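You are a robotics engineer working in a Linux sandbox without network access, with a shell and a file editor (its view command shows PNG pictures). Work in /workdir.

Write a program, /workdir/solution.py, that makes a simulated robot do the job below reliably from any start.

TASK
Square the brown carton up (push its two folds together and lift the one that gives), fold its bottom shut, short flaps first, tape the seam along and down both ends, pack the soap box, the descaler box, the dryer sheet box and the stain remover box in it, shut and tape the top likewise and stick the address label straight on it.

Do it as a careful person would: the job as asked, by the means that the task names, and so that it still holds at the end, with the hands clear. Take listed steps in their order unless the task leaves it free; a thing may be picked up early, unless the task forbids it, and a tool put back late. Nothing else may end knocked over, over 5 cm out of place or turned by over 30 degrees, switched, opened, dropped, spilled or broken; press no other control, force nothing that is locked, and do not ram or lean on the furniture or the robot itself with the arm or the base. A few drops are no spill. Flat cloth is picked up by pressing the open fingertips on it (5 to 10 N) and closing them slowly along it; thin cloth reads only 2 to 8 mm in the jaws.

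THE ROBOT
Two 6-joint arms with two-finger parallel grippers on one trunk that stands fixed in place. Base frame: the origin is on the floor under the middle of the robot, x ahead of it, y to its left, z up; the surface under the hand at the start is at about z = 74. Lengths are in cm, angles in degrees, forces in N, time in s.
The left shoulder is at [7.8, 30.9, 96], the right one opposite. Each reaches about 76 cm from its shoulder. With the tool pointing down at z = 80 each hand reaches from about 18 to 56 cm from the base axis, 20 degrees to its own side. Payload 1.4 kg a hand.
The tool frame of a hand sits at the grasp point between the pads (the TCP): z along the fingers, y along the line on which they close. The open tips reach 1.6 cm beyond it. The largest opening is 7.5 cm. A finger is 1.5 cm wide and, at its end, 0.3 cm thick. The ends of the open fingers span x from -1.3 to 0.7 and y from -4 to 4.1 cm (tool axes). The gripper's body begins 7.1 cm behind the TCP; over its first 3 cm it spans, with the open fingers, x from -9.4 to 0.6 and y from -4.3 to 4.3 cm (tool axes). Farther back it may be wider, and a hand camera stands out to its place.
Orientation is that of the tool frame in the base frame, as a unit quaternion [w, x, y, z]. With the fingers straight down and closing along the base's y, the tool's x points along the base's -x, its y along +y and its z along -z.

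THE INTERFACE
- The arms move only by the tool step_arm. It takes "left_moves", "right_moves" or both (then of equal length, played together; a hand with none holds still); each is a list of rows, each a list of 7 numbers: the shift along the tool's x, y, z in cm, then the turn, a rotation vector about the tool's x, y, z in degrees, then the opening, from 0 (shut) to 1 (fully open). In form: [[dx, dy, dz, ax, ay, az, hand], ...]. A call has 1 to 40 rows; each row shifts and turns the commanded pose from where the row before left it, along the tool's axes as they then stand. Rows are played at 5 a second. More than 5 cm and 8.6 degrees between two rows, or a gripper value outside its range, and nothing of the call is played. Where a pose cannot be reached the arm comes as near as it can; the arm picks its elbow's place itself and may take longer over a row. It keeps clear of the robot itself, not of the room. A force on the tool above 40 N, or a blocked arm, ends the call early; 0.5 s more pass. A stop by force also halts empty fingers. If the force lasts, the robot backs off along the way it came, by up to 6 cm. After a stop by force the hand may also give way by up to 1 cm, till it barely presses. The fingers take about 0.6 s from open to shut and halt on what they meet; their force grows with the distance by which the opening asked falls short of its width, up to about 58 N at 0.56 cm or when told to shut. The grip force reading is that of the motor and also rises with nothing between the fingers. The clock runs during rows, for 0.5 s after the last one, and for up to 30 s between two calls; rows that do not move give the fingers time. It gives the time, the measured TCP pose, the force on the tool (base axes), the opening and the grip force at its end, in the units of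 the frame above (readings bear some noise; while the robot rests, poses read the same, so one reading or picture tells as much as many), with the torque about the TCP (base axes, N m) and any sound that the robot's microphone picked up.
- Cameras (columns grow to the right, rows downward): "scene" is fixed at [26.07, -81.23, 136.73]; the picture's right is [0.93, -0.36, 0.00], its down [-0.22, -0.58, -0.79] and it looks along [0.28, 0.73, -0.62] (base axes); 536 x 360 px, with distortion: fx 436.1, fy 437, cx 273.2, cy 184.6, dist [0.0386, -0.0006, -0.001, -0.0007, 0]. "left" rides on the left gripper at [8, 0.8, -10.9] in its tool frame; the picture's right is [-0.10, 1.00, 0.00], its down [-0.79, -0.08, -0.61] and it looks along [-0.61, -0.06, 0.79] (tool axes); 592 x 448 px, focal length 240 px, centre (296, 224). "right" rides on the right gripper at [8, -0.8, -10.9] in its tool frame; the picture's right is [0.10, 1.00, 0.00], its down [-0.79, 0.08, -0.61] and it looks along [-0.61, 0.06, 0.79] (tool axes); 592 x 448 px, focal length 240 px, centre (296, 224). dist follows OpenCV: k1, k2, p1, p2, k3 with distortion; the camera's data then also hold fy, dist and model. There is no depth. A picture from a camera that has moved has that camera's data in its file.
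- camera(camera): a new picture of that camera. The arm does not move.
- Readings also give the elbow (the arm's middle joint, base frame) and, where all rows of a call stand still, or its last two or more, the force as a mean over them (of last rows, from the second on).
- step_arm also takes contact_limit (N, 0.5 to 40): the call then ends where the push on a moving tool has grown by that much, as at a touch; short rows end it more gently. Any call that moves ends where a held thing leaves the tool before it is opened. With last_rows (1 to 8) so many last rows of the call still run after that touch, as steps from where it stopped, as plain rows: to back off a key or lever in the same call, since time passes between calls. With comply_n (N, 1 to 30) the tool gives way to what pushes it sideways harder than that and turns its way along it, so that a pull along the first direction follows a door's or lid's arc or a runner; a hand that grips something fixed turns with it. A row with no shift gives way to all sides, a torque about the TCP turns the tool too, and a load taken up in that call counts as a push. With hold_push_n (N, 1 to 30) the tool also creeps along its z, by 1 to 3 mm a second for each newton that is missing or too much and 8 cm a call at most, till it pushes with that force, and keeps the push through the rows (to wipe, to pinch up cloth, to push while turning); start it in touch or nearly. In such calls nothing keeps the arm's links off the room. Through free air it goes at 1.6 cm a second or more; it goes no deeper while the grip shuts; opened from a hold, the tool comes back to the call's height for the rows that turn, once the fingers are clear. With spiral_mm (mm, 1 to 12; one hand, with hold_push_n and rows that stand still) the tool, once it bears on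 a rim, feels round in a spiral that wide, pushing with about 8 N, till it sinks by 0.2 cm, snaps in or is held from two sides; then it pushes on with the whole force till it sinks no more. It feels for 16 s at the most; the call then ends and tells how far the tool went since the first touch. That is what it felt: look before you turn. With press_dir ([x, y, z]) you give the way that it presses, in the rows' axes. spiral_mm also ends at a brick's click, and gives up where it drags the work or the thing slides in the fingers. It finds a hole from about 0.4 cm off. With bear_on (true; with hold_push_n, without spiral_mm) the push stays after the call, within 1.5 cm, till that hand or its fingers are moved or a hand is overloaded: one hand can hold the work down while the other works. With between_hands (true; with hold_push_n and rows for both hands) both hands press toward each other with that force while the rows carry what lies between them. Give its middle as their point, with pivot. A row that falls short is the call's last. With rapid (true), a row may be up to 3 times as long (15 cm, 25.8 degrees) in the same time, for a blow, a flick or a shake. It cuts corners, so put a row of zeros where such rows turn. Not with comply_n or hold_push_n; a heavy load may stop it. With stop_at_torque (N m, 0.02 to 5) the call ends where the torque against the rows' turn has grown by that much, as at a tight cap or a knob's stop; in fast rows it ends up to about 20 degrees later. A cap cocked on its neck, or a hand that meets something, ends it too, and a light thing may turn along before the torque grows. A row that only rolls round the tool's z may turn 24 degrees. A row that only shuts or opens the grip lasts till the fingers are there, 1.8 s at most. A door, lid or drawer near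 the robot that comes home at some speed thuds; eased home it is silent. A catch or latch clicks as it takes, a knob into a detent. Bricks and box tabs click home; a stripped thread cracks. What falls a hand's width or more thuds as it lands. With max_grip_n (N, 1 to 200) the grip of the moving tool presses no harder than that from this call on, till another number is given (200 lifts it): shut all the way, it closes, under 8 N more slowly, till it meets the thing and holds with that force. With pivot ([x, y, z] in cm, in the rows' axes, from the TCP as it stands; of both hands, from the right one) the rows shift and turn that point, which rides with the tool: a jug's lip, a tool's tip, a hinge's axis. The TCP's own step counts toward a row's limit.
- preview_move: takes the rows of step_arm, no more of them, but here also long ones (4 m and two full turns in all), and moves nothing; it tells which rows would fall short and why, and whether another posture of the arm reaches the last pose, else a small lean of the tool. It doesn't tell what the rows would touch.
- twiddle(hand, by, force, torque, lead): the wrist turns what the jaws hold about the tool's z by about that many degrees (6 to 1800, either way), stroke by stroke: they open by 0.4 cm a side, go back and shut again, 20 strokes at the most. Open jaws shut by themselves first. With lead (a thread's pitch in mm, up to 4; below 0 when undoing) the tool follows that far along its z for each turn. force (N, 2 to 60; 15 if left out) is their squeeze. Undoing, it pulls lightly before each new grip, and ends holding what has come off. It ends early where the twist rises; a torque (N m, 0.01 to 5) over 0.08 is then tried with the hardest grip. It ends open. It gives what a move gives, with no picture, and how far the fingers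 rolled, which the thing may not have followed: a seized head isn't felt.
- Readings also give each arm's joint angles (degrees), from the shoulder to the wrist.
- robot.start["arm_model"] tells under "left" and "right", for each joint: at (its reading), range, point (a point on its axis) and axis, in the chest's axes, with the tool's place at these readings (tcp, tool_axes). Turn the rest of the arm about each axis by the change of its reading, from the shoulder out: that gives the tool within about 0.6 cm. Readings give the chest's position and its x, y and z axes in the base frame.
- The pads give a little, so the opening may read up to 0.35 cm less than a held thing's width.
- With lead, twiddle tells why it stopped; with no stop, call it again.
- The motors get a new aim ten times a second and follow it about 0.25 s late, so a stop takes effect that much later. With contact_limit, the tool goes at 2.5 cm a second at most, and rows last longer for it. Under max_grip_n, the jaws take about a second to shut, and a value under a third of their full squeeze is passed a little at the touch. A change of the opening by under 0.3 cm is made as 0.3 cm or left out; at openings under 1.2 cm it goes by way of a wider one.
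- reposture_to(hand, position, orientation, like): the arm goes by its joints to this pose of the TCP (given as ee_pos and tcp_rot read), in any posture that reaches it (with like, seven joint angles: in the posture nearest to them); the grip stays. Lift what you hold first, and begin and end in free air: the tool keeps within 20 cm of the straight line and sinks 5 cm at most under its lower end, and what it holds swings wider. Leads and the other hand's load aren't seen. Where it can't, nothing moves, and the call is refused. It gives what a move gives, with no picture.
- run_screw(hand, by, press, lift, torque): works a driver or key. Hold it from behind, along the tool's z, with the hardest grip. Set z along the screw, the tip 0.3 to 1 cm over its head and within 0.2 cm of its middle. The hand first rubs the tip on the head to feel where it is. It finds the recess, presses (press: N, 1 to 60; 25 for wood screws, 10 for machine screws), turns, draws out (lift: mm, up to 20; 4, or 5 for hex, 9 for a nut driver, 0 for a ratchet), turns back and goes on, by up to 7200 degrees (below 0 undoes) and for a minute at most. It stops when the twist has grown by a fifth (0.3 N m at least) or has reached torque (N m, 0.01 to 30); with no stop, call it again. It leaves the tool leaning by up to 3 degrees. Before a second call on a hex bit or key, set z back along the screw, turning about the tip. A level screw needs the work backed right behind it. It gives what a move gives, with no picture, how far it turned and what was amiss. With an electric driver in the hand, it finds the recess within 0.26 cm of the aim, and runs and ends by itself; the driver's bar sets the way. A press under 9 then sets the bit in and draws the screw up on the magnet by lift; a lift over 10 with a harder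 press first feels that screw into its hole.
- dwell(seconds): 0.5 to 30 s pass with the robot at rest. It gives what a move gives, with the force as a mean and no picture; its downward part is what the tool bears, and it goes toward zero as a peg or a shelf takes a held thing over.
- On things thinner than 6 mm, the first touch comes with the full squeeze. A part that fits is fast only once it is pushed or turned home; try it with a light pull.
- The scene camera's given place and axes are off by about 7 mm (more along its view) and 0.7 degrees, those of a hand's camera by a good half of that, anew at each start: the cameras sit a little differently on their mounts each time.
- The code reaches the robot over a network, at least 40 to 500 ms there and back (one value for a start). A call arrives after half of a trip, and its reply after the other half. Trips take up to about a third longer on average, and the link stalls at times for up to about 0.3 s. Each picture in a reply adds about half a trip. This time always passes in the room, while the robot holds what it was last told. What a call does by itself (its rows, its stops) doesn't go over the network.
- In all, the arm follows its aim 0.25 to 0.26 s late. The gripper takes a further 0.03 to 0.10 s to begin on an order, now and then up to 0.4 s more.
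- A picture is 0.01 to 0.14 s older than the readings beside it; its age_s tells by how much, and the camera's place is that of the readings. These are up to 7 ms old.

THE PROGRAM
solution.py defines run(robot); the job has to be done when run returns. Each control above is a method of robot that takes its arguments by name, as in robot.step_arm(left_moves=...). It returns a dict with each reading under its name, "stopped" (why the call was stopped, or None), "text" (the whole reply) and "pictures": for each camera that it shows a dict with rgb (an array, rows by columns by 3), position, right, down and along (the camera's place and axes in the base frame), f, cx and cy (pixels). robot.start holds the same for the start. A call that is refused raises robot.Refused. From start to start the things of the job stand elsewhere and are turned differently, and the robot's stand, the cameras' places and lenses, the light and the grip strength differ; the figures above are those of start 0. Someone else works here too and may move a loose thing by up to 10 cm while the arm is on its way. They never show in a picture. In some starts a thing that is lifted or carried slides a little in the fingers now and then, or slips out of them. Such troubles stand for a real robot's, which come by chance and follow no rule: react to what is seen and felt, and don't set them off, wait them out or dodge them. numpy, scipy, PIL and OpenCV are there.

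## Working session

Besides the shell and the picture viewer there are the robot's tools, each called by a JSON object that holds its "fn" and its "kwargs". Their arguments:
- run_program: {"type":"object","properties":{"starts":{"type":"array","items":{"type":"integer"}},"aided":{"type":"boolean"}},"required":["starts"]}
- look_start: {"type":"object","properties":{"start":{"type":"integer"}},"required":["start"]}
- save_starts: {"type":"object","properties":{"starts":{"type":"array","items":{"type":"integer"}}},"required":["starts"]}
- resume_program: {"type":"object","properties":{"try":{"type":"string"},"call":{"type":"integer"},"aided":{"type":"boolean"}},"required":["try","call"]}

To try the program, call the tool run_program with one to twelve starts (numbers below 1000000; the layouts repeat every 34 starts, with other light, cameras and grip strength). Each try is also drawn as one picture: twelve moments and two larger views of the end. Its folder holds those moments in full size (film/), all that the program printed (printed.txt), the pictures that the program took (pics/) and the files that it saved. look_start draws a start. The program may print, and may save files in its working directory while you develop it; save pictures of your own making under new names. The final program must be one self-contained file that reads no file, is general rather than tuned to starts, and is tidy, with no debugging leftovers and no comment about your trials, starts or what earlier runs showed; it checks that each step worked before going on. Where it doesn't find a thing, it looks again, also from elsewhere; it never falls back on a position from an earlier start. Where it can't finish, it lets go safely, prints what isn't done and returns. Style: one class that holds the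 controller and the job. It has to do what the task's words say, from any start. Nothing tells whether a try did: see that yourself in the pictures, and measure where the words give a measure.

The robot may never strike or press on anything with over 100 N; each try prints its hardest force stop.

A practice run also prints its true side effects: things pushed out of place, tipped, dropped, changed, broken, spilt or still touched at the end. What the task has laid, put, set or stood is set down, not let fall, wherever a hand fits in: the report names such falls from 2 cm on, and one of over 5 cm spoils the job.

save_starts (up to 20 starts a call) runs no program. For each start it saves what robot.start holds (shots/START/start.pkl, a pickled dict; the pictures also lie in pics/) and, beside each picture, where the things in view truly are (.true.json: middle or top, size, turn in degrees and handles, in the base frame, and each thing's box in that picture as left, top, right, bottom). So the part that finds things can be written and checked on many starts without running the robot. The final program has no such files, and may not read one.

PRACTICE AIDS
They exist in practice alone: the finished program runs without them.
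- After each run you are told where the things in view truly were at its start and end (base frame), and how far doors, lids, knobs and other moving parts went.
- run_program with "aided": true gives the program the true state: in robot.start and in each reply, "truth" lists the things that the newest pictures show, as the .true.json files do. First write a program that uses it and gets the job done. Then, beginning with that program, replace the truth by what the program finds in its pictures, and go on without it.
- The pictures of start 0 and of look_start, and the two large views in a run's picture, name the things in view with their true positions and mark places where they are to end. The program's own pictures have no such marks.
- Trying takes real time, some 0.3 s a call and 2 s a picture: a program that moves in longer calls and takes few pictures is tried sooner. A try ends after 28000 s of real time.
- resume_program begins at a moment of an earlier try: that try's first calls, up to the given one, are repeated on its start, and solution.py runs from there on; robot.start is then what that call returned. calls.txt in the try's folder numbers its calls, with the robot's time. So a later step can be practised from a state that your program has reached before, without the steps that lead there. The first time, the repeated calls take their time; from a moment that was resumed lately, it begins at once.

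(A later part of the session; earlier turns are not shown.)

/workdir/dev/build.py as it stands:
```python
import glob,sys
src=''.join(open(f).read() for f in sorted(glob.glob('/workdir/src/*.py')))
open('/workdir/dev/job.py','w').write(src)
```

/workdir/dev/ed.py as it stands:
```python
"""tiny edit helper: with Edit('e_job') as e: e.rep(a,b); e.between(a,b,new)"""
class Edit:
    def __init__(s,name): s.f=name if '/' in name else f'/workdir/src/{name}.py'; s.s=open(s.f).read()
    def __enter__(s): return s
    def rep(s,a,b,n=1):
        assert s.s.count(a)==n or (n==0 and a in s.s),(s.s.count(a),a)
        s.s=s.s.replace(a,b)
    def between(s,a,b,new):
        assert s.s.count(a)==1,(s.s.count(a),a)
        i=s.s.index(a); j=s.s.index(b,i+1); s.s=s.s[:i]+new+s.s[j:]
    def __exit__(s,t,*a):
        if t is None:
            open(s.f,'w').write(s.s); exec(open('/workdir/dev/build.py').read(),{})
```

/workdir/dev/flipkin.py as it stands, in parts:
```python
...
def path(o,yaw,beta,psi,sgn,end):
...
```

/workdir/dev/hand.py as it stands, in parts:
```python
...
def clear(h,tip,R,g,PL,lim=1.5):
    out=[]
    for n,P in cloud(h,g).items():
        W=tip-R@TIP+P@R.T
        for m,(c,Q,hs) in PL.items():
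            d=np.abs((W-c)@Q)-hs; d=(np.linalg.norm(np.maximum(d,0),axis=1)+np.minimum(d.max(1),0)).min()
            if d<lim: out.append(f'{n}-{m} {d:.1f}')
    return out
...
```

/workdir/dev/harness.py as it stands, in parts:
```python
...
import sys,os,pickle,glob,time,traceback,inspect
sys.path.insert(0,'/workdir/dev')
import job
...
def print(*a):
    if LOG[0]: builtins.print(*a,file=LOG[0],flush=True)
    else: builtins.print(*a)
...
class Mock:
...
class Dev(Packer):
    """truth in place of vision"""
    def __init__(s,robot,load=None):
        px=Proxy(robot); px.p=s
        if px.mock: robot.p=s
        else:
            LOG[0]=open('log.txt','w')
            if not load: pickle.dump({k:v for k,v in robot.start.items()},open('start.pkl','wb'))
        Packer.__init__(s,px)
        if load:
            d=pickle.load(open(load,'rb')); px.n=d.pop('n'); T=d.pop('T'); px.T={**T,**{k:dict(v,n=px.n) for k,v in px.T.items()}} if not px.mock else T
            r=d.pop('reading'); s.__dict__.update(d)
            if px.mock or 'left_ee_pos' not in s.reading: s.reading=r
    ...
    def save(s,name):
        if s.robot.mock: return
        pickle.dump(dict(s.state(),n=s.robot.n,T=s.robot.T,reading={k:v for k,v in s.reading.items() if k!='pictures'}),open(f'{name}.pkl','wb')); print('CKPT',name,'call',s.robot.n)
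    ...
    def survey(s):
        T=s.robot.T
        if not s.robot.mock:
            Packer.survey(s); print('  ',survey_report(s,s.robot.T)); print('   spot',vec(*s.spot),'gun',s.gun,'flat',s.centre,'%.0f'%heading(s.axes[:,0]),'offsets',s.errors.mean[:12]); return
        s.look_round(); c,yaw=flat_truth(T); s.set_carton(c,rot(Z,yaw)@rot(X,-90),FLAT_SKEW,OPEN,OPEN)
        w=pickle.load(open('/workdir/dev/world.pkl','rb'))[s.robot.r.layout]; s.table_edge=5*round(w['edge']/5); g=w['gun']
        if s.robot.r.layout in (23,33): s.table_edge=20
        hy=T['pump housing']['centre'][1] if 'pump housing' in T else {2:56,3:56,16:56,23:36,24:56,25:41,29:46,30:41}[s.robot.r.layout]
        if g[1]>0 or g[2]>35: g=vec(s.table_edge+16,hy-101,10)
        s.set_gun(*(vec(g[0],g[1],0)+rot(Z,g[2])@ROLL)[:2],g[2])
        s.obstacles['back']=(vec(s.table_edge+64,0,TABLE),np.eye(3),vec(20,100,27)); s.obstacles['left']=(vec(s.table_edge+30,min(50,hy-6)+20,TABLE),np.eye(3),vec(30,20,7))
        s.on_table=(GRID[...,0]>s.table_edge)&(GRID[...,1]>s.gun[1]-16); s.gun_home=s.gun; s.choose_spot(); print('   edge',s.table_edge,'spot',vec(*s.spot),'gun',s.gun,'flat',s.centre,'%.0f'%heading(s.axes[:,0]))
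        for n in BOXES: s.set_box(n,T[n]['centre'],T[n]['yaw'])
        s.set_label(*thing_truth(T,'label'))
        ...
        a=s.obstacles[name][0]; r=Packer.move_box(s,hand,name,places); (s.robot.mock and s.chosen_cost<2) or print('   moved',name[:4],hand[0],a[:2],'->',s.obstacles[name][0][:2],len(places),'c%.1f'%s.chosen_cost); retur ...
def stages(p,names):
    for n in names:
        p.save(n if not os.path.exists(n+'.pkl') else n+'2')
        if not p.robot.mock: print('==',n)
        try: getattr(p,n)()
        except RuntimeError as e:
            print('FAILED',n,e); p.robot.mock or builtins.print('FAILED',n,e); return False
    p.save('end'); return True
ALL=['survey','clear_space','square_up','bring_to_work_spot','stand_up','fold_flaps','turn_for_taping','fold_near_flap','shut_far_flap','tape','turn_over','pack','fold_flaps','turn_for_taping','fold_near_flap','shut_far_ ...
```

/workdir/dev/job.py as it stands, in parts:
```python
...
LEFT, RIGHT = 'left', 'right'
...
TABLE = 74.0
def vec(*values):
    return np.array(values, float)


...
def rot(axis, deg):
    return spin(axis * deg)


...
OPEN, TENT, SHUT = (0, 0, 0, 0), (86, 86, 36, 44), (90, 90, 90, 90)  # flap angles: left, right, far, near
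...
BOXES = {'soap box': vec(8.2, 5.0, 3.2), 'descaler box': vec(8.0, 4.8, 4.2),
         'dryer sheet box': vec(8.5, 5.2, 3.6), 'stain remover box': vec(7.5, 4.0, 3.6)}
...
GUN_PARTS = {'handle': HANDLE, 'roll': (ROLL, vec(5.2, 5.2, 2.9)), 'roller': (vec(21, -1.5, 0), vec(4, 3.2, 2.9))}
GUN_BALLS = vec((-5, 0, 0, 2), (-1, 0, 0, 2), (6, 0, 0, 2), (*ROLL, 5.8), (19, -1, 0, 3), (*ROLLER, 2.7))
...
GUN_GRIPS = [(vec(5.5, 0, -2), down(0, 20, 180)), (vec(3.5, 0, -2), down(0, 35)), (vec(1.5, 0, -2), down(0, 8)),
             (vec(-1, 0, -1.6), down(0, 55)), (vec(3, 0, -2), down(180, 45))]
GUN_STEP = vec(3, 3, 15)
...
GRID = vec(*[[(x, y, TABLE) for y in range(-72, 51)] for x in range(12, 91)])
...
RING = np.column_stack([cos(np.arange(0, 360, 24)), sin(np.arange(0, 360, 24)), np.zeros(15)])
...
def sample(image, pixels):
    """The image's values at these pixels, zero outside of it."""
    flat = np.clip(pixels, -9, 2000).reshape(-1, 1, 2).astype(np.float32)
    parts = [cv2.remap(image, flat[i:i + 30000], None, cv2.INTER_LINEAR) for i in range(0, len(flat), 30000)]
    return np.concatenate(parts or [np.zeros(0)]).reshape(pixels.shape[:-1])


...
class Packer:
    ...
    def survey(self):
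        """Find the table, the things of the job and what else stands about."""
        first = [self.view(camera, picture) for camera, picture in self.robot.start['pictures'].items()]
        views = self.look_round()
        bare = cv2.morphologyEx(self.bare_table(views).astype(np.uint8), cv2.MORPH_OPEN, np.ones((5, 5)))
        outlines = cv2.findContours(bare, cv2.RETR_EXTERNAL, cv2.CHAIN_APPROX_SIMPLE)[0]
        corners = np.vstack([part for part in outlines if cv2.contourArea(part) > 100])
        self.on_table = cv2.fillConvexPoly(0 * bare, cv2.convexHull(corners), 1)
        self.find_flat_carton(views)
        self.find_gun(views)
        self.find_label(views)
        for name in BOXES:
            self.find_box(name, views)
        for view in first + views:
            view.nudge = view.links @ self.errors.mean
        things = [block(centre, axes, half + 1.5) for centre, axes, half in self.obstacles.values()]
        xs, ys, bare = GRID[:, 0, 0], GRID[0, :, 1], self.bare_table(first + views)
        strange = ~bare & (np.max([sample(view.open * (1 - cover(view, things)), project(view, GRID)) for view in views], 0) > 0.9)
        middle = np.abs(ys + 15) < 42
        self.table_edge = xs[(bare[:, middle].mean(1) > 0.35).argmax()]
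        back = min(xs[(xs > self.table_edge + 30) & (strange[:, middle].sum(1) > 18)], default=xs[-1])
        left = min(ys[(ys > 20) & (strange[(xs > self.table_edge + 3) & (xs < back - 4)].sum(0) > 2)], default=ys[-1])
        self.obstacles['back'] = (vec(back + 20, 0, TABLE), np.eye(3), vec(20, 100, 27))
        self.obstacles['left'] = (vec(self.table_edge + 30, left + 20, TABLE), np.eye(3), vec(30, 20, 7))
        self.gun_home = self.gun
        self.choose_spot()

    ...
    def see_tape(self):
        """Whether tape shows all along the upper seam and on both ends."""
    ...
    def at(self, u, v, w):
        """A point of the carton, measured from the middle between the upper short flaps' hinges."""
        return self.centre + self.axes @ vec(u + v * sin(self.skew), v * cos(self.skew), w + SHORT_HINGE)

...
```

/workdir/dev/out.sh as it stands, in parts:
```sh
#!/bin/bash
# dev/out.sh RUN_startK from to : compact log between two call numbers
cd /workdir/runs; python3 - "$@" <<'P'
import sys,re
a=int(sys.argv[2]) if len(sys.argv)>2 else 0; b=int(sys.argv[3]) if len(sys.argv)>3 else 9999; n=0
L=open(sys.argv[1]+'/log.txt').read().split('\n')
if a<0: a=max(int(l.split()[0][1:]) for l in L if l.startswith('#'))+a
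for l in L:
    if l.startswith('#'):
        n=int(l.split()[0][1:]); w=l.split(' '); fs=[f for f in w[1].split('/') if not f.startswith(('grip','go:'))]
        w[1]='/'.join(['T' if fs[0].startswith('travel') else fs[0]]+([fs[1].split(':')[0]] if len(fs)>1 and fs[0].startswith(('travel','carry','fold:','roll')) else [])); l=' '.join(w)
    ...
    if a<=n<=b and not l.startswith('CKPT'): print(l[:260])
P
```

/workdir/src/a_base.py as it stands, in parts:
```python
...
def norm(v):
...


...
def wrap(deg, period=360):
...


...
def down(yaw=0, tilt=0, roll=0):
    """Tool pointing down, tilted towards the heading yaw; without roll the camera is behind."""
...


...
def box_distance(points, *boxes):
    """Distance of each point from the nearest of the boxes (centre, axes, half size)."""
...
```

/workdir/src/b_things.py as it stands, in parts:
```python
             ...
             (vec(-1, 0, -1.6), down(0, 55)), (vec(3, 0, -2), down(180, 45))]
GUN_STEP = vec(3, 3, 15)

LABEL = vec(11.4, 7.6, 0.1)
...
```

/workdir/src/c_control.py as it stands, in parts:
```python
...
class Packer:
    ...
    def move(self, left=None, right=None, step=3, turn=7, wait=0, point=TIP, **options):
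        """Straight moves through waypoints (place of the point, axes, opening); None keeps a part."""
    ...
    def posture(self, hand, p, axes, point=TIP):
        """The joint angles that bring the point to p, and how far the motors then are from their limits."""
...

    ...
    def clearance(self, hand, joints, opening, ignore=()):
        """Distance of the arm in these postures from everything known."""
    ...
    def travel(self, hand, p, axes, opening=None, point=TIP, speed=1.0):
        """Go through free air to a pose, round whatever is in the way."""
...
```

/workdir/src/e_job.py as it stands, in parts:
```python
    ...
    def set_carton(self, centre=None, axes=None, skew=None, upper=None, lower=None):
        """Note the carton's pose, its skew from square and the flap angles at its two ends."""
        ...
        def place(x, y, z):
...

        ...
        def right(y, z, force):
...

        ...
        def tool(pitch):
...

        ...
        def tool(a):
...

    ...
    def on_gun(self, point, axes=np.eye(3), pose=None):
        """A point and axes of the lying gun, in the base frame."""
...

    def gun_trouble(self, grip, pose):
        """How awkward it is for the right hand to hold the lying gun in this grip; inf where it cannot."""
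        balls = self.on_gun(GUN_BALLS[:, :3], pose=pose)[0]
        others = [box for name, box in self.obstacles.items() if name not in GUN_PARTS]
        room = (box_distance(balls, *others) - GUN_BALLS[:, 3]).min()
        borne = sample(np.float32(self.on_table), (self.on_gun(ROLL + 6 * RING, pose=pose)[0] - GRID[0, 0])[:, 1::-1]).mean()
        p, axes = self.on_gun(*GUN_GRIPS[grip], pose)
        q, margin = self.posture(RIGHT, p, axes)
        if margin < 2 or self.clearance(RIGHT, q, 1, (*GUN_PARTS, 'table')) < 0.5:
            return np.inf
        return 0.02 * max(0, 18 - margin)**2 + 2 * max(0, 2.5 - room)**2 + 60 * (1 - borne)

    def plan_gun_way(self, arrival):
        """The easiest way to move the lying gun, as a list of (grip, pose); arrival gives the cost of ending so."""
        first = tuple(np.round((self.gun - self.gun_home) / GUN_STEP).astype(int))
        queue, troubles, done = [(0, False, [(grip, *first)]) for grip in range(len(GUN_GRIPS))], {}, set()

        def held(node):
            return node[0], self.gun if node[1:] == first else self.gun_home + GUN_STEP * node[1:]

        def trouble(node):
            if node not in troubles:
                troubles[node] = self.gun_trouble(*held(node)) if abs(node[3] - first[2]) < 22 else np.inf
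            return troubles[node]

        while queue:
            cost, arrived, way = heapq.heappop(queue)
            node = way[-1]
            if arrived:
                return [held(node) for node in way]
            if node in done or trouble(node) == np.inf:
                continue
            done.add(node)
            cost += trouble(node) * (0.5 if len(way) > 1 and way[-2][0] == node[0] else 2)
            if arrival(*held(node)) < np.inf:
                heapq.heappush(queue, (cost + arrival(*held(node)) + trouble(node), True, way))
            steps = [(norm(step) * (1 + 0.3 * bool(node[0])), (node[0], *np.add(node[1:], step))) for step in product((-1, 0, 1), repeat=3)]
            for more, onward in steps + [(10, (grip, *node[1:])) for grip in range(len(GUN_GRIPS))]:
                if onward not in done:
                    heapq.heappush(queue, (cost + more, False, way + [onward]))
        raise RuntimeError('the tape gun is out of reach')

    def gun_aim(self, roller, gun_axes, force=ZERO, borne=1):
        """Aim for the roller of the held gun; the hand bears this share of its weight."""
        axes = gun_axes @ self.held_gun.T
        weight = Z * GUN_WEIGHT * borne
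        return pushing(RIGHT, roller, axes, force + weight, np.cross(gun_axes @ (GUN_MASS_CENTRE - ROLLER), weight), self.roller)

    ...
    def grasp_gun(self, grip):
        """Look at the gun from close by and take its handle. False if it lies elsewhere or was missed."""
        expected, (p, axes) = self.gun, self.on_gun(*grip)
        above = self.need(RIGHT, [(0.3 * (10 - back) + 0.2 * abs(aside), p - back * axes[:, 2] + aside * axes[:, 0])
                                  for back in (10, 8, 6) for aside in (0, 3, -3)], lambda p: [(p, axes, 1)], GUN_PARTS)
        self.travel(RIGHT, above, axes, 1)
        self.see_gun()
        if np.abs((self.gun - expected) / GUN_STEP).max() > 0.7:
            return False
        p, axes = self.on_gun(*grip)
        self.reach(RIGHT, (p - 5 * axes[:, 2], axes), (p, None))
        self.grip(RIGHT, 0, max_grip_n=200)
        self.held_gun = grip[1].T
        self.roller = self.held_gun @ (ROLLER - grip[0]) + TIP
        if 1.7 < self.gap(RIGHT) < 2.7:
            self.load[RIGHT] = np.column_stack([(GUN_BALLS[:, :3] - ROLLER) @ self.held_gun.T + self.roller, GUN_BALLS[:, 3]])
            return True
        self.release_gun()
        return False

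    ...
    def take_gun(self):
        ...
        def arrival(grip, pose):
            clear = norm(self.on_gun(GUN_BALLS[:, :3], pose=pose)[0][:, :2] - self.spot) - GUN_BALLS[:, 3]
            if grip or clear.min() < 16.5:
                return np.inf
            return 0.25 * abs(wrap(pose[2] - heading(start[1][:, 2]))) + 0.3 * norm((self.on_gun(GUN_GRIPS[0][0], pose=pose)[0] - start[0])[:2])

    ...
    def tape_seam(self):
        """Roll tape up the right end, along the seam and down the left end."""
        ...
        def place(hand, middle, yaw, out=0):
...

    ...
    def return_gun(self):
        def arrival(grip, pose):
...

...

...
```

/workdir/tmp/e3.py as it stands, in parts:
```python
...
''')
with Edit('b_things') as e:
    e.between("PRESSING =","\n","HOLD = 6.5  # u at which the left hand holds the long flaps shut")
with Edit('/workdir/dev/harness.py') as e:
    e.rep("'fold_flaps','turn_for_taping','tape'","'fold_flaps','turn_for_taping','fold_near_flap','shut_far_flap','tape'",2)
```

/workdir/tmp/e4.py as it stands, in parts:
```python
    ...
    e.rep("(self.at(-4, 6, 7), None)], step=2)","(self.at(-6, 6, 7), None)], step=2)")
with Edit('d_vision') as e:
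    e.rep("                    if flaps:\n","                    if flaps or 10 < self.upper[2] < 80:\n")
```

```bash
cd /workdir; export OMP_NUM_THREADS=1 OPENBLAS_NUM_THREADS=1; cat > tmp/e1.py <<'P'
import sys; sys.path.insert(0,'/workdir/dev')
from ed import Edit
with Edit('b_things') as e:
    e.rep("GUN_STEP = vec(3, 3, 15)\n","GUN_STEP = vec(3.5, 3.5, 20)\n")
with Edit('e_job') as e:
    e.between("    def gun_trouble(self, grip, pose):","    def gun_aim(",'''    def gun_trouble(self, grip, pose):
        """How awkward it is for the right hand to take the lying gun in this grip; inf where it cannot."""
        p, axes = self.on_gun(*GUN_GRIPS[grip], pose)
        q, margin = self.posture(RIGHT, p, axes)
        margin = min(margin, self.posture(RIGHT, p - 6 * axes[:, 2], axes)[1] + 4)
        if margin < 4 or self.clearance(RIGHT, q, 1, (*GUN_PARTS, 'table', 'arm')) < 0.5:
            return np.inf
        others = [box for name, box in self.obstacles.items() if name not in GUN_PARTS]
        room = (box_distance(self.on_gun(GUN_BALLS[:, :3], pose=pose)[0], *others) - GUN_BALLS[:, 3]).min()
        borne = sample(self.on_table, (pose + 6 * RING - GRID[0, 0])[:, 1::-1]).mean()
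        return 0.02 * max(0, 18 - margin)**2 + 2 * max(0, 2.5 - room)**2 + 60 * (1 - borne)

    def plan_gun_way(self, arrival):
        """The easiest way to move the lying gun, as a list of (grip, pose); arrival gives the cost of ending so."""
        turns = round(360 / GUN_STEP[2])
        x, y, yaw = map(round, (self.gun - self.gun_home) / GUN_STEP)
        first, troubles = (x, y, yaw % turns), {}
        queue = [(0, False, [(grip, *first)]) for grip in range(len(GUN_GRIPS))]

        def held(node):
            return node[0], self.gun if node[1:] == first else self.gun_home + GUN_STEP * node[1:]

        while queue:
            cost, arrived, way = heapq.heappop(queue)
            grip, x, y, yaw = node = way[-1]
            if arrived:
                return [held(node) for node in way]
            if node in troubles:
                continue
            trouble = troubles[node] = self.gun_trouble(*held(node))
            if trouble == np.inf:
                continue
            cost += trouble * (0.5 if len(way) > 1 and way[-2][0] == grip else 2)
            steps = [((i * i + j * j + k * k)**0.5 * (1.3 if grip else 1), (grip, x + i, y + j, (yaw + k) % turns))
                     for i, j, k in product((-1, 0, 1), repeat=3)]
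            for more, onward in steps + [(9 + trouble, (other, x, y, yaw)) for other in range(len(GUN_GRIPS))]:
                if onward not in troubles:
                    heapq.heappush(queue, (cost + more, False, way + [onward]))
            if (more := arrival(*held(node))) < np.inf:
                heapq.heappush(queue, (cost + more + trouble, True, way))
        raise RuntimeError('the tape gun is out of reach')

''')
    e.rep("""            clear = norm(self.on_gun(GUN_BALLS[:, :3], pose=pose)[0][:, :2] - self.spot) - GUN_BALLS[:, 3]
            if grip or clear.min() < 16.5:
                return np.inf
            return 0.25 * abs(""","""            if grip or (norm(self.on_gun(GUN_BALLS[:, :3], pose=pose)[0][:, :2] - self.spot) - GUN_BALLS[:, 3]).min() < 16:
                return np.inf
            return 0.15 * abs(""")
    e.rep("if np.abs((self.gun - expected) / GUN_STEP).max() > 0.7:","if norm(wrap(self.gun - expected) / GUN_STEP) > 0.7:")
with Edit('d_vision') as e:
    e.rep("cv2.convexHull(corners), 1)","cv2.convexHull(corners), 1).astype(np.float32)")
with Edit('/workdir/dev/harness.py') as e:
    e.rep("s.on_table=(GRID[...,0]>s.table_edge)&(GRID[...,1]>s.gun[1]-16);","s.on_table=np.float32((GRID[...,0]>s.table_edge)&(GRID[...,1]>s.gun[1]-16));")
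    e.rep("r=d.pop('reading'); s.__dict__.update(d)","r=d.pop('reading'); s.__dict__.update(d); s.on_table=np.float32(s.on_table)")
P
python tmp/e1.py; cat > dev/mockgun.py <<'P'
import sys,time; sys.path.insert(0,'/workdir/dev')
from harness import *
for a in sys.argv[1:]:
    t=time.time(); r=Mock(int(a)); p=Dev(r); print('START',a); p.survey()
    for n in BOXES: p.obstacles.pop(n)
    p.set_carton(vec(p.spot[0]+1,p.spot[1],TABLE+12.45),rot(Z,128),0,SHUT,OPEN)
    try:
        p.travel(LEFT, p.at(8, 0, 10), p.axes @ down(180, 42), 1); p.tape_seam(); p.see_tape(); p.return_gun()
    except RuntimeError as e: print('FAILED',e)
    print('cpu %.0f'%(time.time()-t))
P
(python dev/mockgun.py 0 3 1 22 8 6 12 > tmp/a.txt 2>&1 &  python dev/mockgun.py 5 7 2 4 9 10 11 > tmp/b.txt 2>&1; wait); cat tmp/a.txt tmp/b.txt | tr -s ' ' | cut -c1-200
```

```text
START 0
 edge 30 spot [ 42. -21.] gun [ 67.4 -54.3 -4.4] flat [ 52.2 -27.4 74.5] 90
#5 travel:574 L[ 38.1 -14.7 101.1] e0.0 F2 g0.30 !!left arms -1.2 ball 7/24 [ 33. -11.8 109.6] vs 2/24 trunk 3.5
 gun way 1:[ 53.4 -57.8 255.6] 0:[ 46.4 -50.8 235.6]
 gun way 0:[ 46.4 -50.8 235.6]
 gun way 0:[ 60.4 -54.3 275.6] 1:[ 67.4 -54.3 -4.4]
 gun way 1:[ 67.4 -54.3 -4.4]
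cpu 16
START 3
 edge 25 spot [ 41. -19.7] gun [ 51.9 -39.2 12.6] flat [42.4 -9. 74.5] 90
#5 travel:574 L[ 37.1 -13.3 101.2] e0.0 F1 g0.30 !!left arms -2.5 ball 5/24 [ 31.8 -14.1 106.3] vs 1/24 trunk 3.9
 gun way 1:[ 51.9 -39.2 52.6] 0:[ 51.9 -39.2 72.6]
 gun way 0:[ 51.9 -39.2 72.6]
 gun way 2:[ 51.9 -39.2 12.6]
cpu 5
START 1
 edge 25 spot [ 41. -21.] gun [ 48.4 -62.4 8.3] flat [ 37.9 -32.1 74.5] 76
#5 travel:574 L[ 37.1 -14.7 101.1] e0.0 F0 g0.30 !!left arms -1.9 ball 7/24 [ 32. -11.8 109.6] vs 2/24 trunk 3.7
 gun way 2:[ 44.9 -55.4 248.3] 0:[ 41.4 -51.9 228.3]
 gun way 0:[ 41.4 -51.9 228.3]
 gun way 0:[ 44.9 -55.4 248.3] 2:[ 48.4 -62.4 8.3]
 gun way 2:[ 48.4 -62.4 8.3]
cpu 7
START 22
 edge 35 spot [ 45. -21.] gun [ 64.1 -56.9 3.8] flat [ 50.2 -22.1 74.5] 93
 gun way 1:[ 57.1 -56.9 263.8] 0:[ 50.1 -53.4 243.8]
 gun way 0:[ 50.1 -53.4 243.8]
 chose need see_tape right cost 5.7 base [3.06]
 gun way 2:[ 57.1 -60.4 283.8] 1:[ 64.1 -56.9 3.8]
 gun way 1:[ 64.1 -56.9 3.8]
 chose need grasp_gun right cost 6.6 base [1.8]
cpu 7
START 8
 edge 30 spot [ 42. -21.] gun [ 60.6 -44.7 20.9] flat [ 46.5 -15.6 74.5] 118
#5 travel:574 L[ 38.1 -14.7 101.1] e0.0 F0 g0.30 !!left arms -1.2 ball 7/24 [ 33. -11.8 109.6] vs 2/24 trunk 3.5
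 gun way 2:[ 57.1 -51.7 260.9] 0:[ 57.1 -51.7 260.9]
 gun way 0:[ 57.1 -51.7 260.9]
 gun way 2:[ 60.6 -44.7 20.9]
cpu 6
START 6
 edge 25 spot [ 41. -17.2] gun [ 52.1 -36.7 26.5] flat [48.3 -9.3 74.5] 76
#5 travel:574 L[ 37.1 -10.9 101.2] e0.0 F0 g0.30 !!left arms -1.3 ball 5/24 [ 31.8 -11.7 106.3] vs 1/24 trunk 4.2
 gun way 1:[ 52.1 -36.7 66.5] 0:[ 52.1 -36.7 66.5]
 gun way 0:[ 52.1 -36.7 66.5]
 gun way 1:[ 52.1 -36.7 26.5]
cpu 5
START 12
 edge 35 spot [ 45. -21.] gun [ 61.6 -60.5 12.2] flat [ 52.4 -29. 74.5] 90
 gun way 1:[ 51.1 -57. 252.2] 0:[ 44.1 -53.5 232.2]
 gun way 0:[ 44.1 -53.5 232.2]
 chose need see_tape right cost 5.7 base [3.06]
 gun way 0:[ 51.1 -57. 252.2] 1:[ 61.6 -60.5 12.2]
 gun way 1:[ 61.6 -60.5 12.2]
cpu 6
START 5
 edge 30 spot [ 42. -21.] gun [ 58.6 -55.2 10. ] flat [ 43.5 -26.8 74.5] 94
#5 travel:574 L[ 38.1 -14.7 101.1] e0.0 F0 g0.30 !!left arms -1.2 ball 7/24 [ 33. -11.8 109.6] vs 2/24 trunk 3.5
 gun way 2:[ 55.1 -55.2 270. ] 0:[ 51.6 -51.7 250. ]
 gun way 0:[ 51.6 -51.7 250. ]
 gun way 2:[ 58.6 -55.2 10. ]
cpu 4
START 7
 edge 20 spot [ 41. -21.] gun [ 47.1 -49.4 9.9] flat [ 37.4 -19. 74.5] 90
#5 travel:574 L[ 37.1 -14.7 101.2] e0.0 F0 g0.30 !!left arms -1.9 ball 7/24 [ 32. -11.8 109.6] vs 2/24 trunk 3.7
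 gun way 2:[ 50.6 -56.4 269.9] 0:[ 43.6 -52.9 229.9]
 gun way 0:[ 43.6 -52.9 229.9]
 gun way 2:[ 47.1 -49.4 9.9]
cpu 5
START 2
 edge 30 spot [ 42. -21.] gun [ 61.8 -44.4 3.8] flat [ 47.5 -11.1 74.5] 70
#5 travel:574 L[ 38.1 -14.7 101.1] e0.0 F1 g0.30 !!left arms -1.2 ball 7/24 [ 33. -11.8 109.6] vs 2/24 trunk 3.5
 gun way 2:[ 58.3 -51.4 263.8] 0:[ 58.3 -51.4 263.8]
#13 release_gun:1408/lay_gun_down:1412/bring_gun:1433/take_gun:1 R[ 57.1 -38.5 81.8] e0.0 F0 g0.30 !!right margin 2 [-11.1 70. 27.4 81.9 8. 85. ]
 gun way 0:[ 58.3 -51.4 263.8]
 gun way 2:[ 61.8 -44.4 3.8]
cpu 5
START 4
 edge 25 spot [ 41. -21.] gun [ 53.6 -50.2 10. ] flat [ 41.3 -15.9 74.5] 70
#5 travel:574 L[ 37.1 -14.7 101.2] e0.0 F1 g0.30 !!left arms -1.9 ball 7/24 [ 32. -11.8 109.6] vs 2/24 trunk 3.7
 gun way 2:[ 50.1 -57.2 270. ] 0:[ 43.1 -50.2 230. ]
 gun way 0:[ 43.1 -50.2 230. ]
 gun way 0:[ 50.1 -57.2 270. ] 2:[ 53.6 -50.2 10. ]
 gun way 2:[ 53.6 -50.2 10. ]
cpu 6
START 9
 edge 35 spot [ 45. -20.1] gun [ 66.6 -39.6 23.7] flat [ 48.7 -18.9 74.5] 112
#5 travel:574 L[ 41.1 -13.7 101.2] e0.0 F1 g0.30 !!left arms 1.4 ball 5/24 [ 35.8 -14.5 106.3] vs 1/24 trunk 3.2
 gun way 3:[ 59.6 -43.1 43.7] 0:[ 56.1 -39.6 63.7]
 gun way 0:[ 56.1 -39.6 63.7]
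 chose need see_tape right cost 5.0 base [3.06]
 gun way 2:[ 59.6 -39.6 43.7] 1:[ 66.6 -39.6 23.7]
 gun way 1:[ 66.6 -39.6 23.7]
cpu 9
START 10
 edge 25 spot [ 41. -21.] gun [ 53.6 -60.2 10. ] flat [ 39.3 -29.8 74.5] 79
#5 travel:574 L[ 37.1 -14.7 101.2] e0.0 F1 g0.30 !!left arms -1.9 ball 7/24 [ 32. -11.8 109.6] vs 2/24 trunk 3.7
 gun way 2:[ 50.1 -56.7 270. ] 0:[ 43.1 -53.2 230. ]
 gun way 0:[ 43.1 -53.2 230. ]
 gun way 2:[ 53.6 -60.2 10. ]
cpu 5
START 11
 edge 30 spot [ 42. -21.] gun [ 67.1 -58.9 8.8] flat [ 44. -25.9 74.5] 95
#5 travel:574 L[ 38.1 -14.7 101.1] e0.0 F0 g0.30 !!left arms -1.2 ball 7/24 [ 33. -11.8 109.6] vs 2/24 trunk 3.5
 gun way 3:[ 56.6 -62.4 268.8] 0:[ 42.6 -51.9 228.8]
 gun way 0:[ 42.6 -51.9 228.8]
 gun way 0:[ 56.6 -62.4 268.8] 3:[ 67.1 -58.9 8.8]
 gun way 3:[ 67.1 -58.9 8.8]
 chose need grasp_gun right cost 6.3 base [1.8]
cpu 23
```

```bash
cd /workdir; export OMP_NUM_THREADS=1 OPENBLAS_NUM_THREADS=1; sed -i 's/return 0.15 \* abs(wrap(pose\[2\]/return 0.3 * abs(wrap(pose[2]/' src/e_job.py; python dev/build.py; sed -i "s/        p.travel(LEFT, p.at(8/        p.park(RIGHT); p.travel(LEFT, p.at(8/" dev/mockgun.py; (python dev/mockgun.py 3 6 9 8 2 13 14 15 16 17 18 19 20 > tmp/a.txt 2>&1 &  python dev/mockgun.py 21 23 24 25 26 27 28 29 30 31 32 33 > tmp/b.txt 2>&1; wait); cat tmp/a.txt tmp/b.txt | tr -s ' ' | awk '/START/{n=0} /gun way/{n++; if(n>1)next} /cpu/{next} {sub(/flat.*/,""); sub(/spot \[[^]]*\]/,""); printf "%s%s", (/START/?"\n":""), substr($0,1,130)}'
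```

```text
START 3 edge 25  gun [ 51.9 -39.2 12.6]  gun way 2:[ 48.4 -42.7 72.6] 4:[ 34.4 -46.2 192.6] 0:[ 34.4 -49.7 212.6]
START 6 edge 25  gun [ 52.1 -36.7 26.5]  gun way 2:[ 34.6 -43.7 286.5] 0:[ 31.1 -43.7 286.5]
START 9 edge 35  gun [ 66.6 -39.6 23.7]  gun way 3:[ 59.6 -43.1 43.7] 0:[ 56.1 -39.6 63.7] chose need see_tape right cost 5.0 base [3.06]
START 8 edge 30  gun [ 60.6 -44.7 20.9]  gun way 2:[ 57.1 -51.7 260.9] 0:[ 57.1 -51.7 260.9]
START 2 edge 30  gun [ 61.8 -44.4 3.8]  gun way 2:[ 58.3 -51.4 263.8] 0:[ 58.3 -51.4 263.8]#14 release_gun:1408/lay_gun_down:1412/bring_gun:1433/take_gun:1 R[ 57.1 -38.5 81.8] e0.0 F0 g0.30 !!right margin 2 [-11.1 70. 27.
START 13 edge 30  gun [ 54.5 -45.9 5.1]  gun way 2:[ 54.5 -52.9 265.1] 0:[ 40.5 -52.9 225.1]
START 14 edge 30  gun [ 53.3 -52.4 10.2]  gun way 2:[ 46.3 -55.9 250.2] 0:[ 42.8 -52.4 230.2]
START 15 edge 20  gun [ 50.1 -51.4 4.2]  gun way 2:[ 46.6 -58.4 264.2] 0:[ 39.6 -51.4 224.2]
START 16 edge 25  gun [ 54.8 -42.6 23.1]  gun way 2:[ 47.8 -49.6 63.1] 4:[ 33.8 -49.6 203.1] 0:[ 33.8 -49.6 203.1]
START 17 edge 30  gun [ 53.8 -51.3 8.4]  gun way 2:[ 50.3 -58.3 268.4] 0:[ 43.3 -51.3 228.4]
START 18 edge 30  gun [ 61.4 -44. 14.8]  gun way 2:[ 50.9 -44. 74.8] 4:[ 36.9 -51. 214.8] 0:[ 36.9 -51. 214.8]
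START 19 edge 35  gun [ 62.3 -54.8 14.4]  gun way 1:[ 48.3 -58.3 254.4] 0:[ 44.8 -54.8 234.4] chose need see_tape right cost 5.7 base [3.06] chose need grasp_gun right cost 6.1 base [1.8]
START 20 edge 25  gun [ 58.6 -58. 6.2]  gun way 1:[ 51.6 -58. 266.2] 0:[ 41.1 -51. 226.2]
START 21 edge 25  gun [ 53.6 -55.2 10. ]  gun way 2:[ 46.6 -55.2 250. ] 0:[ 43.1 -51.7 230. ]
START 23 edge 20  gun [ 48.6 -60.2 10. ]  gun way 1:[ 45.1 -56.7 250. ] 0:[ 41.6 -53.2 230. ]
START 24 edge 25  gun [ 52.9 -38.3 -2.8]  gun way 1:[ 45.9 -41.8 37.2] 0:[ 31.9 -45.3 197.2]
START 25 edge 25  gun [ 48.8 -58.7 8.4]  gun way 2:[ 45.3 -55.2 248.4] 0:[ 41.8 -51.7 228.4]
START 26 edge 25  gun [ 52.6 -54.2 12.1]  gun way 2:[ 49.1 -54.2 252.1] 0:[ 45.6 -50.7 232.1]
START 27 edge 30  gun [ 58.4 -60.4 -1.8]  gun way 1:[ 44.4 -60.4 258.2] 0:[ 37.4 -53.4 218.2] chose need grasp_gun right cost 6.5 base [1.8]
START 28 edge 35  gun [ 67. -45.8 5.7]  gun way 1:[ 49.5 -42.3 65.7] 4:[ 42.5 -52.8 225.7] 0:[ 42.5 -52.8 225.7] chose need see_tape right cost 5.7 base [3.06]
START 29 edge 30  gun [ 58.6 -50.2 10. ]  gun way 2:[ 51.6 -57.2 270. ] 0:[ 44.6 -50.2 230. ]
START 30 edge 30  gun [ 66.8 -55.7 -3.4]  gun way 1:[ 49.3 -59.2 256.6] 0:[ 38.8 -52.2 216.6]
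START 31 edge 20  gun [ 48.6 -50.2 10. ]  gun way 2:[ 41.6 -57.2 250. ] 0:[ 41.6 -53.7 230. ]
START 32 edge 30  gun [ 56.9 -50.9 9.6]  gun way 2:[ 46.4 -57.9 249.6] 0:[ 42.9 -54.4 229.6]
START 33 edge 20  gun [ 58.5 -51. 3.8]  gun way 2:[ 48. -58. 263.8] 0:[ 41. -51. 223.8]
```

```bash
cd /workdir; cat solution.py; cat > dev/stub.sh <<'P'
#!/bin/bash
# dev/stub.sh [RUN_startK stage[2] [last_stage_index] [extra python]] : writes the dev solution.py, prints the call to resume from
cd /workdir
if [ -z "$1" ] || [ "$1" = "-" ]; then LOAD=None; FROM=0; else
LOAD="'/workdir/runs/$1/$2.pkl'"; grep "CKPT $2 " runs/$1/log.txt
FROM=$(python3 -c "
A=['survey','clear_space','square_up','bring_to_work_spot','stand_up','fold_flaps','turn_for_taping','fold_near_flap','shut_far_flap','tape','turn_over','pack','fold_flaps2','turn_for_taping2','fold_near_flap2','shut_far_flap2','tape2','take_label','stick_label','return_gun']
print(A.index('${5:-$2}'))"); fi
cat > solution.py <<Q
import sys; sys.path.insert(0,'/workdir/dev')
from harness import *
def run(robot):
    p=Dev(robot,load=$LOAD)
    ${4:-pass}
    stages(p,ALL,$FROM,${3:-99})
Q
P
chmod +x dev/stub.sh; python - <<'P'
import sys; sys.path.insert(0,'/workdir/dev')
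from ed import Edit
with Edit('/workdir/dev/harness.py') as e:
    e.rep("""def stages(p,names):
    for n in names:
        p.save(n if not os.path.exists(n+'.pkl') else n+'2')
""","""def stages(p,names,a=0,b=99):
    for i,n in list(enumerate(names))[a:b]:
        p.save(n+'2'*(n in names[:i]))
""")
P
dev/stub.sh 075_start5 square_up 7 "p.patience=110"
```

```text
import sys; sys.path.insert(0,'/workdir/dev')
from harness import *
def run(robot):
    p=Dev(robot)
    stages(p,ALL)
CKPT square_up call 23
```

{"fn": "resume_program", "kwargs": {"try": "075_start5", "call": 23, "aided": true}}

```text
start 5: the program ran to its end; ended at 273 s after 111 calls; force stops 1, the hardest at 40 N; side effects: parcel back bottom is still touched; picture: runs/076_start5/film.png
truly, at the start (base frame, cm): brown carton middle [42.9, -19.4, 74.2], turned -86.0 degrees; soap box middle [51.4, 2.0, 75.6], turned 73.0 degrees; brown carton inside top [38.5, -19.7, 81.8], turned -86.0 degrees; descaler box middle [40.3, 8.5, 76.1], turned -115.0 degrees; dryer sheet box middle [37.3, 21.9, 75.8], turned 61.0 degrees; stain remover box middle [61.7, 0.7, 75.8], turned 58.0 degrees; address label middle [57.2, 18.5, 81.5], turned -90.0 degrees; brown carton left bottom flap middle [34.2, -17.0, 74.8], turned to 0.0 degrees (shut 90.0, open 0.0); brown carton front bottom flap middle [34.0, -20.1, 74.2], turned to 0.0 degrees (shut 90.0, open 0.0); pump housing middle [42.5, 41.0, 77.2], turned -90.0 degrees; brown carton left wall middle [42.7, -16.4, 74.8], turned to 2.0 degrees (shut 90.0, open 0.0); brown carton left top flap middle [51.1, -15.7, 74.8], turned to 0.0 degrees (shut 90.0, open 0.0); brown carton back bottom flap middle [35.2, -35.0, 75.1],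 turned to 0.0 degrees (shut 90.0, open 0.0); brown carton front top flap middle [51.8, -18.7, 74.2], turned to 0.0 degrees (shut 90.0, open 0.0); pump gasket middle [49.9, 61.0, 81.3], turned -90.0 degrees; brown carton back wall middle [44.1, -34.3, 75.1], turned to 178.0 degrees (shut 90.0, open 0.0)
truly, at the end (base frame, cm): brown carton middle [36.6, -25.3, 86.7], turned -53.0 degrees; soap box middle [46.9, 27.7, 75.6], turned 150.0 degrees; descaler box middle [40.3, 8.5, 76.1], turned -115.0 degrees; dryer sheet box middle [37.3, 21.9, 75.8], turned 61.0 degrees; stain remover box middle [61.7, 0.7, 75.8], turned 58.0 degrees; address label middle [57.2, 18.5, 81.5], turned -90.0 degrees; brown carton left bottom flap middle [38.4, -15.0, 91.7], turned to 87.6 degrees (shut 90.0, open 0.0); brown carton back bottom flap middle [46.3, -17.5, 94.8], turned to 44.7 degrees (shut 90.0, open 0.0); brown carton left wall middle [36.2, -12.0, 86.8], turned to 91.1 degrees (shut 90.0, open 0.0); brown carton front bottom flap middle [36.3, -25.4, 95.6], turned to -1.4 degrees (shut 90.0, open 0.0); brown carton back wall middle [48.6, -15.8, 87.1], turned to 88.9 degrees (shut 90.0, open 0.0); brown carton right bottom flap middle [46.5, -26.1, 92.0], turned to 85.3 degrees (shut 90.0, open 0.0); brown carton left top flap middle [36.4, -11.9, 78.4], turned to 1.2 degrees (shut 90.0, open 0.0); brown carton back top flap middle [48.8, -15.7, 78.2], turned to 1.0 degrees (shut 90.0, open 0.0); brown carton right wall middle [49.0, -29.0, 87.0], turned to 91.1 degrees (shut 90.0, open 0.0); brown carton front top flap middle [36.8, -25.1, 77.8], turned to 0.5 degrees (shut 90.0, open 0.0)
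truly, parts that move: brown carton left bottom flap turns from 90 (shut) to 0 (open) degrees: 0 at the start, 0 to 127.9 on the way, 87.6 at the end; brown carton front bottom flap turns from 90 (shut) to 0 (open) degrees: 0 at the start, -1.5 to 0.6 on the way, -1.4 at the end; brown carton left wall turns from 90 (shut) to 0 (open) degrees: 2 at the start, 2 to 135 on the way, 91.1 at the end; brown carton left top flap turns from 90 (shut) to 0 (open) degrees: 0 at the start, 0 to 2.2 on the way, 1.2 at the end; brown carton back bottom flap turns from 90 (shut) to 0 (open) degrees: 0 at the start, -2.2 to 46.9 on the way, 44.7 at the end; brown carton front top flap turns from 90 (shut) to 0 (open) degrees: 0 at the start, 0 to 3.5 on the way, 0.5 at the end; brown carton back wall turns from 90 (shut) to 0 (open) degrees: 178 at the start, 45 to 178 on the way, 88.9 at the end; brown carton right bottom flap turns from 90 (shut) to 0 (open) degrees: -0 at the start, -0 to 121.8 on the way, 85.3 at the end
```

```bash
cd /workdir; dev/out.sh 076_start5 34 75 | cut -c1-200; grep -n "{" runs/076_start5/log.txt | cut -c1-250
```

```text
#34 open_tube:998 L[41.1 -9.4 74.2] e1.4 F5 g0.00 R[43.2 -26.2 86.8] e1.4 F4 g1.46 C[42.2 -18.7 81.5] y91 uz5 sk-39 
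#35 open_tube:1001 L[40.4 4.7 85.5] e0.5 F1 g0.00 C[42. -17.8 80.7] y91 sk-33 
#36 open_tube:1002 R[43.2 -21.7 84.7] e2.6 F13 g1.48 C[42.2 -15.2 79.7] y92 sk-45 
#37 open_tube:1002 R[43.2 -21.6 84.7] e2.5 F12 g1.48 C[42.2 -15.2 79.7] y92 sk-45 
#38 open_tube:1002 R[43.2 -21.6 84.7] e2.6 F11 g1.48 C[42.2 -15.1 79.7] y92 sk-45 
#39 open_tube:1003 R[44.4 -41.2 85.5] e0.2 F3 g1.46 C[42.2 -19.6 81.9] y91 sk-2 
#40 open_tube:1005 R[44.8 -45. 87.7] e0.2 F4 g1.46 C[42.2 -19.6 81.9] y91 sk-2 
   saw carton: moved [-0.6  1.1  0.2] err [-0.1 -0.5 -0.1] yaw -0.1 skew 0.2 flaps [ 1.4 -1.2] q0.88
== bring_to_work_spot
#46 T/carry L[41.8 -4.7 79.8] e0.3 F1 g0.00 C[42.2 -19.6 81.9] y91 sk-2 
#47 T/carry R[42.4 -35.9 79.6] e0.3 F2 g0.00 C[42.2 -19.6 81.9] y91 sk-2 
#48 carry:1556/bring_to_work_spot L[41.9 -9.2 76.1] e0.6 F2 g0.00 R[42.1 -31.3 75.6] e0.6 F3 g0.00 C[42.2 -19.8 81.8] y91 sk-1 
#49 carry:1558/bring_to_work_spot L[41.9 -9.4 76.1] e1.9 F4 g0.00 R[42.1 -31.2 75.7] e1.7 F3 g0.00 C[42.2 -20.2 81.9] y91 sk3 
#50 carry:1558/bring_to_work_spot L[43.2 -8.3 76. ] e1.5 F6 g0.00 R[43.4 -30.1 75.7] e2.0 F5 g0.00 C[43.5 -19.1 81.9] y91 sk4 
#51 carry:1558/bring_to_work_spot L[44.6 -6.8 76. ] e1.4 F4 g0.00 R[44.7 -28.7 75.6] e2.0 F4 g0.00 C[44.9 -17.8 81.9] y91 sk4 
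#52 carry:1558/bring_to_work_spot L[46. -5.4 75.9] e1.4 F5 g0.00 R[46. -27.2 75.6] e2.0 F5 g0.00 C[46.2 -16.3 81.9] y91 sk4 
#53 carry:1559/bring_to_work_spot L[45.9 -0.4 78.9] e0.6 F3 g0.00 R[45.9 -31.1 79. ] e0.4 F2 g0.00 C[46.2 -16.3 81.8] y90 sk4 
   saw carton: moved [ 0.1 -0.9 -0. ] err [-0.1 -0.4 -0. ] yaw 0.0 skew 0.4 flaps [-0.1  0.5] q0.93
== stand_up
#59 T/stand_up R[31.3 -19.3 91.6] e0.4 F2 g7.50 C[46.2 -16.3 81.9] y90 sk4 
#60 reach:479 R[33.4 -18.9 90.2] e0.2 F2 g7.50 C[46.2 -16.3 81.9] y90 sk4 
#61 reach:479 R[38.8 -17.8 87.8] e0.2 F1 g7.50 C[46.2 -16.3 81.9] y90 sk4 
#62 stand_up:1045 R[54.5 -17.7 100. ] e0.2 F1 g0.70 C[54.9 -16.2 88.2] y90 w-42 sk4 
#63 stand_up:1046 R[54.7 -17.7 100. ] e0.3 F2 g0.25 C[54.9 -16.2 88.2] y90 w-43 sk4 
#64 stand_up:1052 R[47. -14.1 96.8] e0.5 F2 g0.25 C[39.4 -12.6 87.3] y90 w-85 sk5 
#65 stand_up:1054 R[47.3 -14. 95.9] e0.9 F2 g0.25 C[39.3 -12.5 86.8] y90 w-88 sk4 bB4 
#66 leave_far_flap:1142 R[47. -14.1 95.7] e0.6 F1 g4.54 C[39.7 -12.5 86.6] y90 sk4 
#67 leave_far_flap:1143 R[46.7 -17.9 101.6] e0.2 F2 g4.54 C[39.7 -12.5 86.6] y90 sk4 
   saw carton: moved [0.4 0.2 0. ] err [-0.  -0.3 -0.2] yaw -0.1 skew 0.5 flaps [0.5 1.9] q0.90
== fold_flaps
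#73 T/crease_left_flap R[38.1 -2.2 100.9] e0.7 F5 g4.51 C[39.6 -12.5 86.6] y90 sk4 
#74 reach:479 R[40.3 -2.2 96.5] e0.7 F1 g4.51 C[39.6 -12.5 86.6] y90 sk4 
#75 reach:479 R[40.2 -2.2 95.8] e0.6 F2 g4.51 C[39.6 -12.5 86.6] y90 sk4 
9:#30 open_tube:982/square_up:942 L[41.1 -9.3 74.3] e3.7 F3 g0.00 R[ 44.9 -46.8  74.6] e6.9 F1 g1.46 C[ 43.5 -27.   74.6] y95 uz1 w-0 sk88  {'stopped': 'stopped in row 9 (left hand): the force on the tool passed its limit at 40 N (the readings are fr
```

```bash
cd /workdir; for r in runs/07[3-5]_start*; do echo -n "${r#runs/} "; grep -B14 -m1 "== bring_to" $r/log.txt | grep open_tube | tail -3 | sed -E 's/.* R\[([^]]*)\] e([0-9.]*) F([0-9]*) g([0-9.]*) C\[([^]]*)\].* sk(-?[0-9]*).*/R[\1] e\2 sk\6 |/' | tr -s ' ' | tr '\n' ' '; echo; done
```

```text
073_start16 R[ 33.3 -28.2 87.2] e0.3 sk2 | #37 travel:540/go_and_look:596/see_carton:727/open_tube:890/squa L[ 32.7 11.1 101. ] e0.1 F3 g7.50 C[44.4 -6.2 81.9] y63 uz0 w0 sk2  R[ 34.2 -28. 100.8] e0.3 sk2 | 
073_start22 R[ 51.1 -39.4 87.7] e0.2 sk28 | #47 travel:540/go_and_look:596/see_carton:727/open_tube:890/squa L[ 39.5 3. 100.7] e0.3 F3 g7.45 C[ 49.6 -18.9 81. ] y91 uz0 w-0 sk28  R[ 37. -33.7 100.7] e0.5 sk28 | 
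073_start3 R[ 41.6 -26.2 87.2] e0.2 sk1 | #26 travel:540/go_and_look:596/see_carton:727/open_tube:890/squa L[ 29.7 15.8 101. ] e0.2 F2 g7.50 C[41.8 -2. 81.9] y86 uz0 w-0 sk1  R[ 34.8 -23.9 101. ] e0.1 sk1 | 
073_start7 R[ 35.9 -36.1 87.5] e0.1 sk2 | #57 travel:540/go_and_look:596/see_carton:727/open_tube:890/squa L[ 29. 7.2 101.1] e0.2 F2 g7.47 C[ 36.4 -11.5 81.9] y91 uz0 w-0 sk2  R[ 29.3 -27.9 101.1] e0.2 sk2 | 
073_start8 R[ 50.2 -26.4 88.2] e0.5 sk7 | #44 travel:540/go_and_look:596/see_carton:727/open_tube:890/squa L[ 31.2 13. 100.7] e0.4 F2 g7.51 C[40.2 -4.5 81.8] y108 uz-0 w-0 sk7  R[ 34.2 -27.1 101.7] e0.8 sk7 | 
074_start0 R[ 46.2 -23.9 85. ] e2.9 sk-45 | R[ 42.1 -43.5 85.7] e1.1 sk5 | R[ 40.9 -46.5 87.7] e1.0 sk5 | 
074_start16 R[44. -7.2 84.1] e2.3 sk-45 | R[ 35.1 -24.7 85.4] e0.1 sk2 | R[ 33.2 -28.3 87.2] e0.2 sk2 | 
074_start22 R[ 50.8 -15.4 84.9] e3.2 sk-45 | R[ 51.1 -35. 85.5] e0.3 sk29 | R[ 51.4 -39. 87.7] e0.2 sk29 | 
074_start3 R[41.8 -2.1 84.9] e3.0 sk-45 | R[ 41.6 -22. 85.7] e0.3 sk1 | R[ 41.6 -25.8 87.4] e0.3 sk1 | 
074_start7 R[ 36.6 -12.7 85. ] e2.7 sk-45 | R[ 35.9 -32.5 85.6] e0.2 sk2 | R[ 35.8 -36.4 87.7] e0.2 sk2 | 
074_start8 R[41. -8.9 86.2] e3.9 sk-45 | R[ 50.9 -26.3 86.8] e1.1 sk5 | R[ 52.5 -29.4 89.5] e0.8 sk5 | 
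075_start0 R[ 52.3 -21.5 84.9] e3.1 sk-45 | R[ 51.8 -41.3 85.7] e0.2 sk18 | R[ 52. -45.2 87.9] e0.2 sk18 | 
075_start1 R[ 38.9 -26.2 83.9] e1.6 sk-45 | R[ 33.2 -45. 85.6] e0.2 sk2 | R[ 32.2 -48.7 87.6] e0.2 sk2 | 
075_start22 R[ 50.8 -15.9 84.9] e3.2 sk-45 | R[ 50.6 -35.6 85.5] e0.5 sk25 | R[ 50.7 -39.5 87.6] e0.2 sk25 | 
075_start3 R[42.1 -2.1 84.6] e2.8 sk-45 | R[ 41.9 -21.8 85.5] e0.2 sk1 | R[ 42. -25.7 87.3] e0.2 sk1 | 
075_start5 R[ 43.1 -20.6 84.7] e2.5 sk-45 | R[ 43.9 -40.2 86.1] e0.7 sk35 | R[ 44.2 -44. 88.3] e0.3 sk32 | 
075_start8 R[38.8 0.1 84.3] e2.5 sk-45 | R[ 45.1 -18. 85.4] e0.2 sk1 | R[ 46.4 -21.6 87.6] e0.2 sk1 | 
```

```bash
cd /workdir; export OMP_NUM_THREADS=1 OPENBLAS_NUM_THREADS=1; cat > tmp/e1.py <<'P'
import sys; sys.path.insert(0,'/workdir/dev')
from ed import Edit
with Edit('e_job') as e:
    e.rep("wait=self.patience)","wait=10)")
    e.rep("""        self.move(right=[right(*arc(a, 0, 14.8)) for a in range(130, 49, -10)], step=1.5)
        self.set_carton(place(0, -12, HALF_SHORT), skew=12)
        self.move(right=(self.tip(RIGHT) + frame @ vec(0, -4, 2), None))
""","""        self.move(right=[right(*arc(a, 0, radius)) for a, radius in ((130, 14.5), (118, 14.8), (106, 15.2), (94, 16), (78, 17.5), (55, 19))], step=1.5)
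        self.set_carton(place(0, -11, HALF_SHORT), skew=6)
""")
    e.rep("""            self.move(left=[(self.at(7, 1, 3), tool(0)[0])""","""            self.move(left=(None, None), wait=110)
            self.move(left=[(self.at(7, 1, 3), tool(0)[0])""")
with Edit('c_control') as e:
    e.rep("\n    patience = 10","")
P
python tmp/e1.py; dev/stub.sh -
```

```text
(no output)
```

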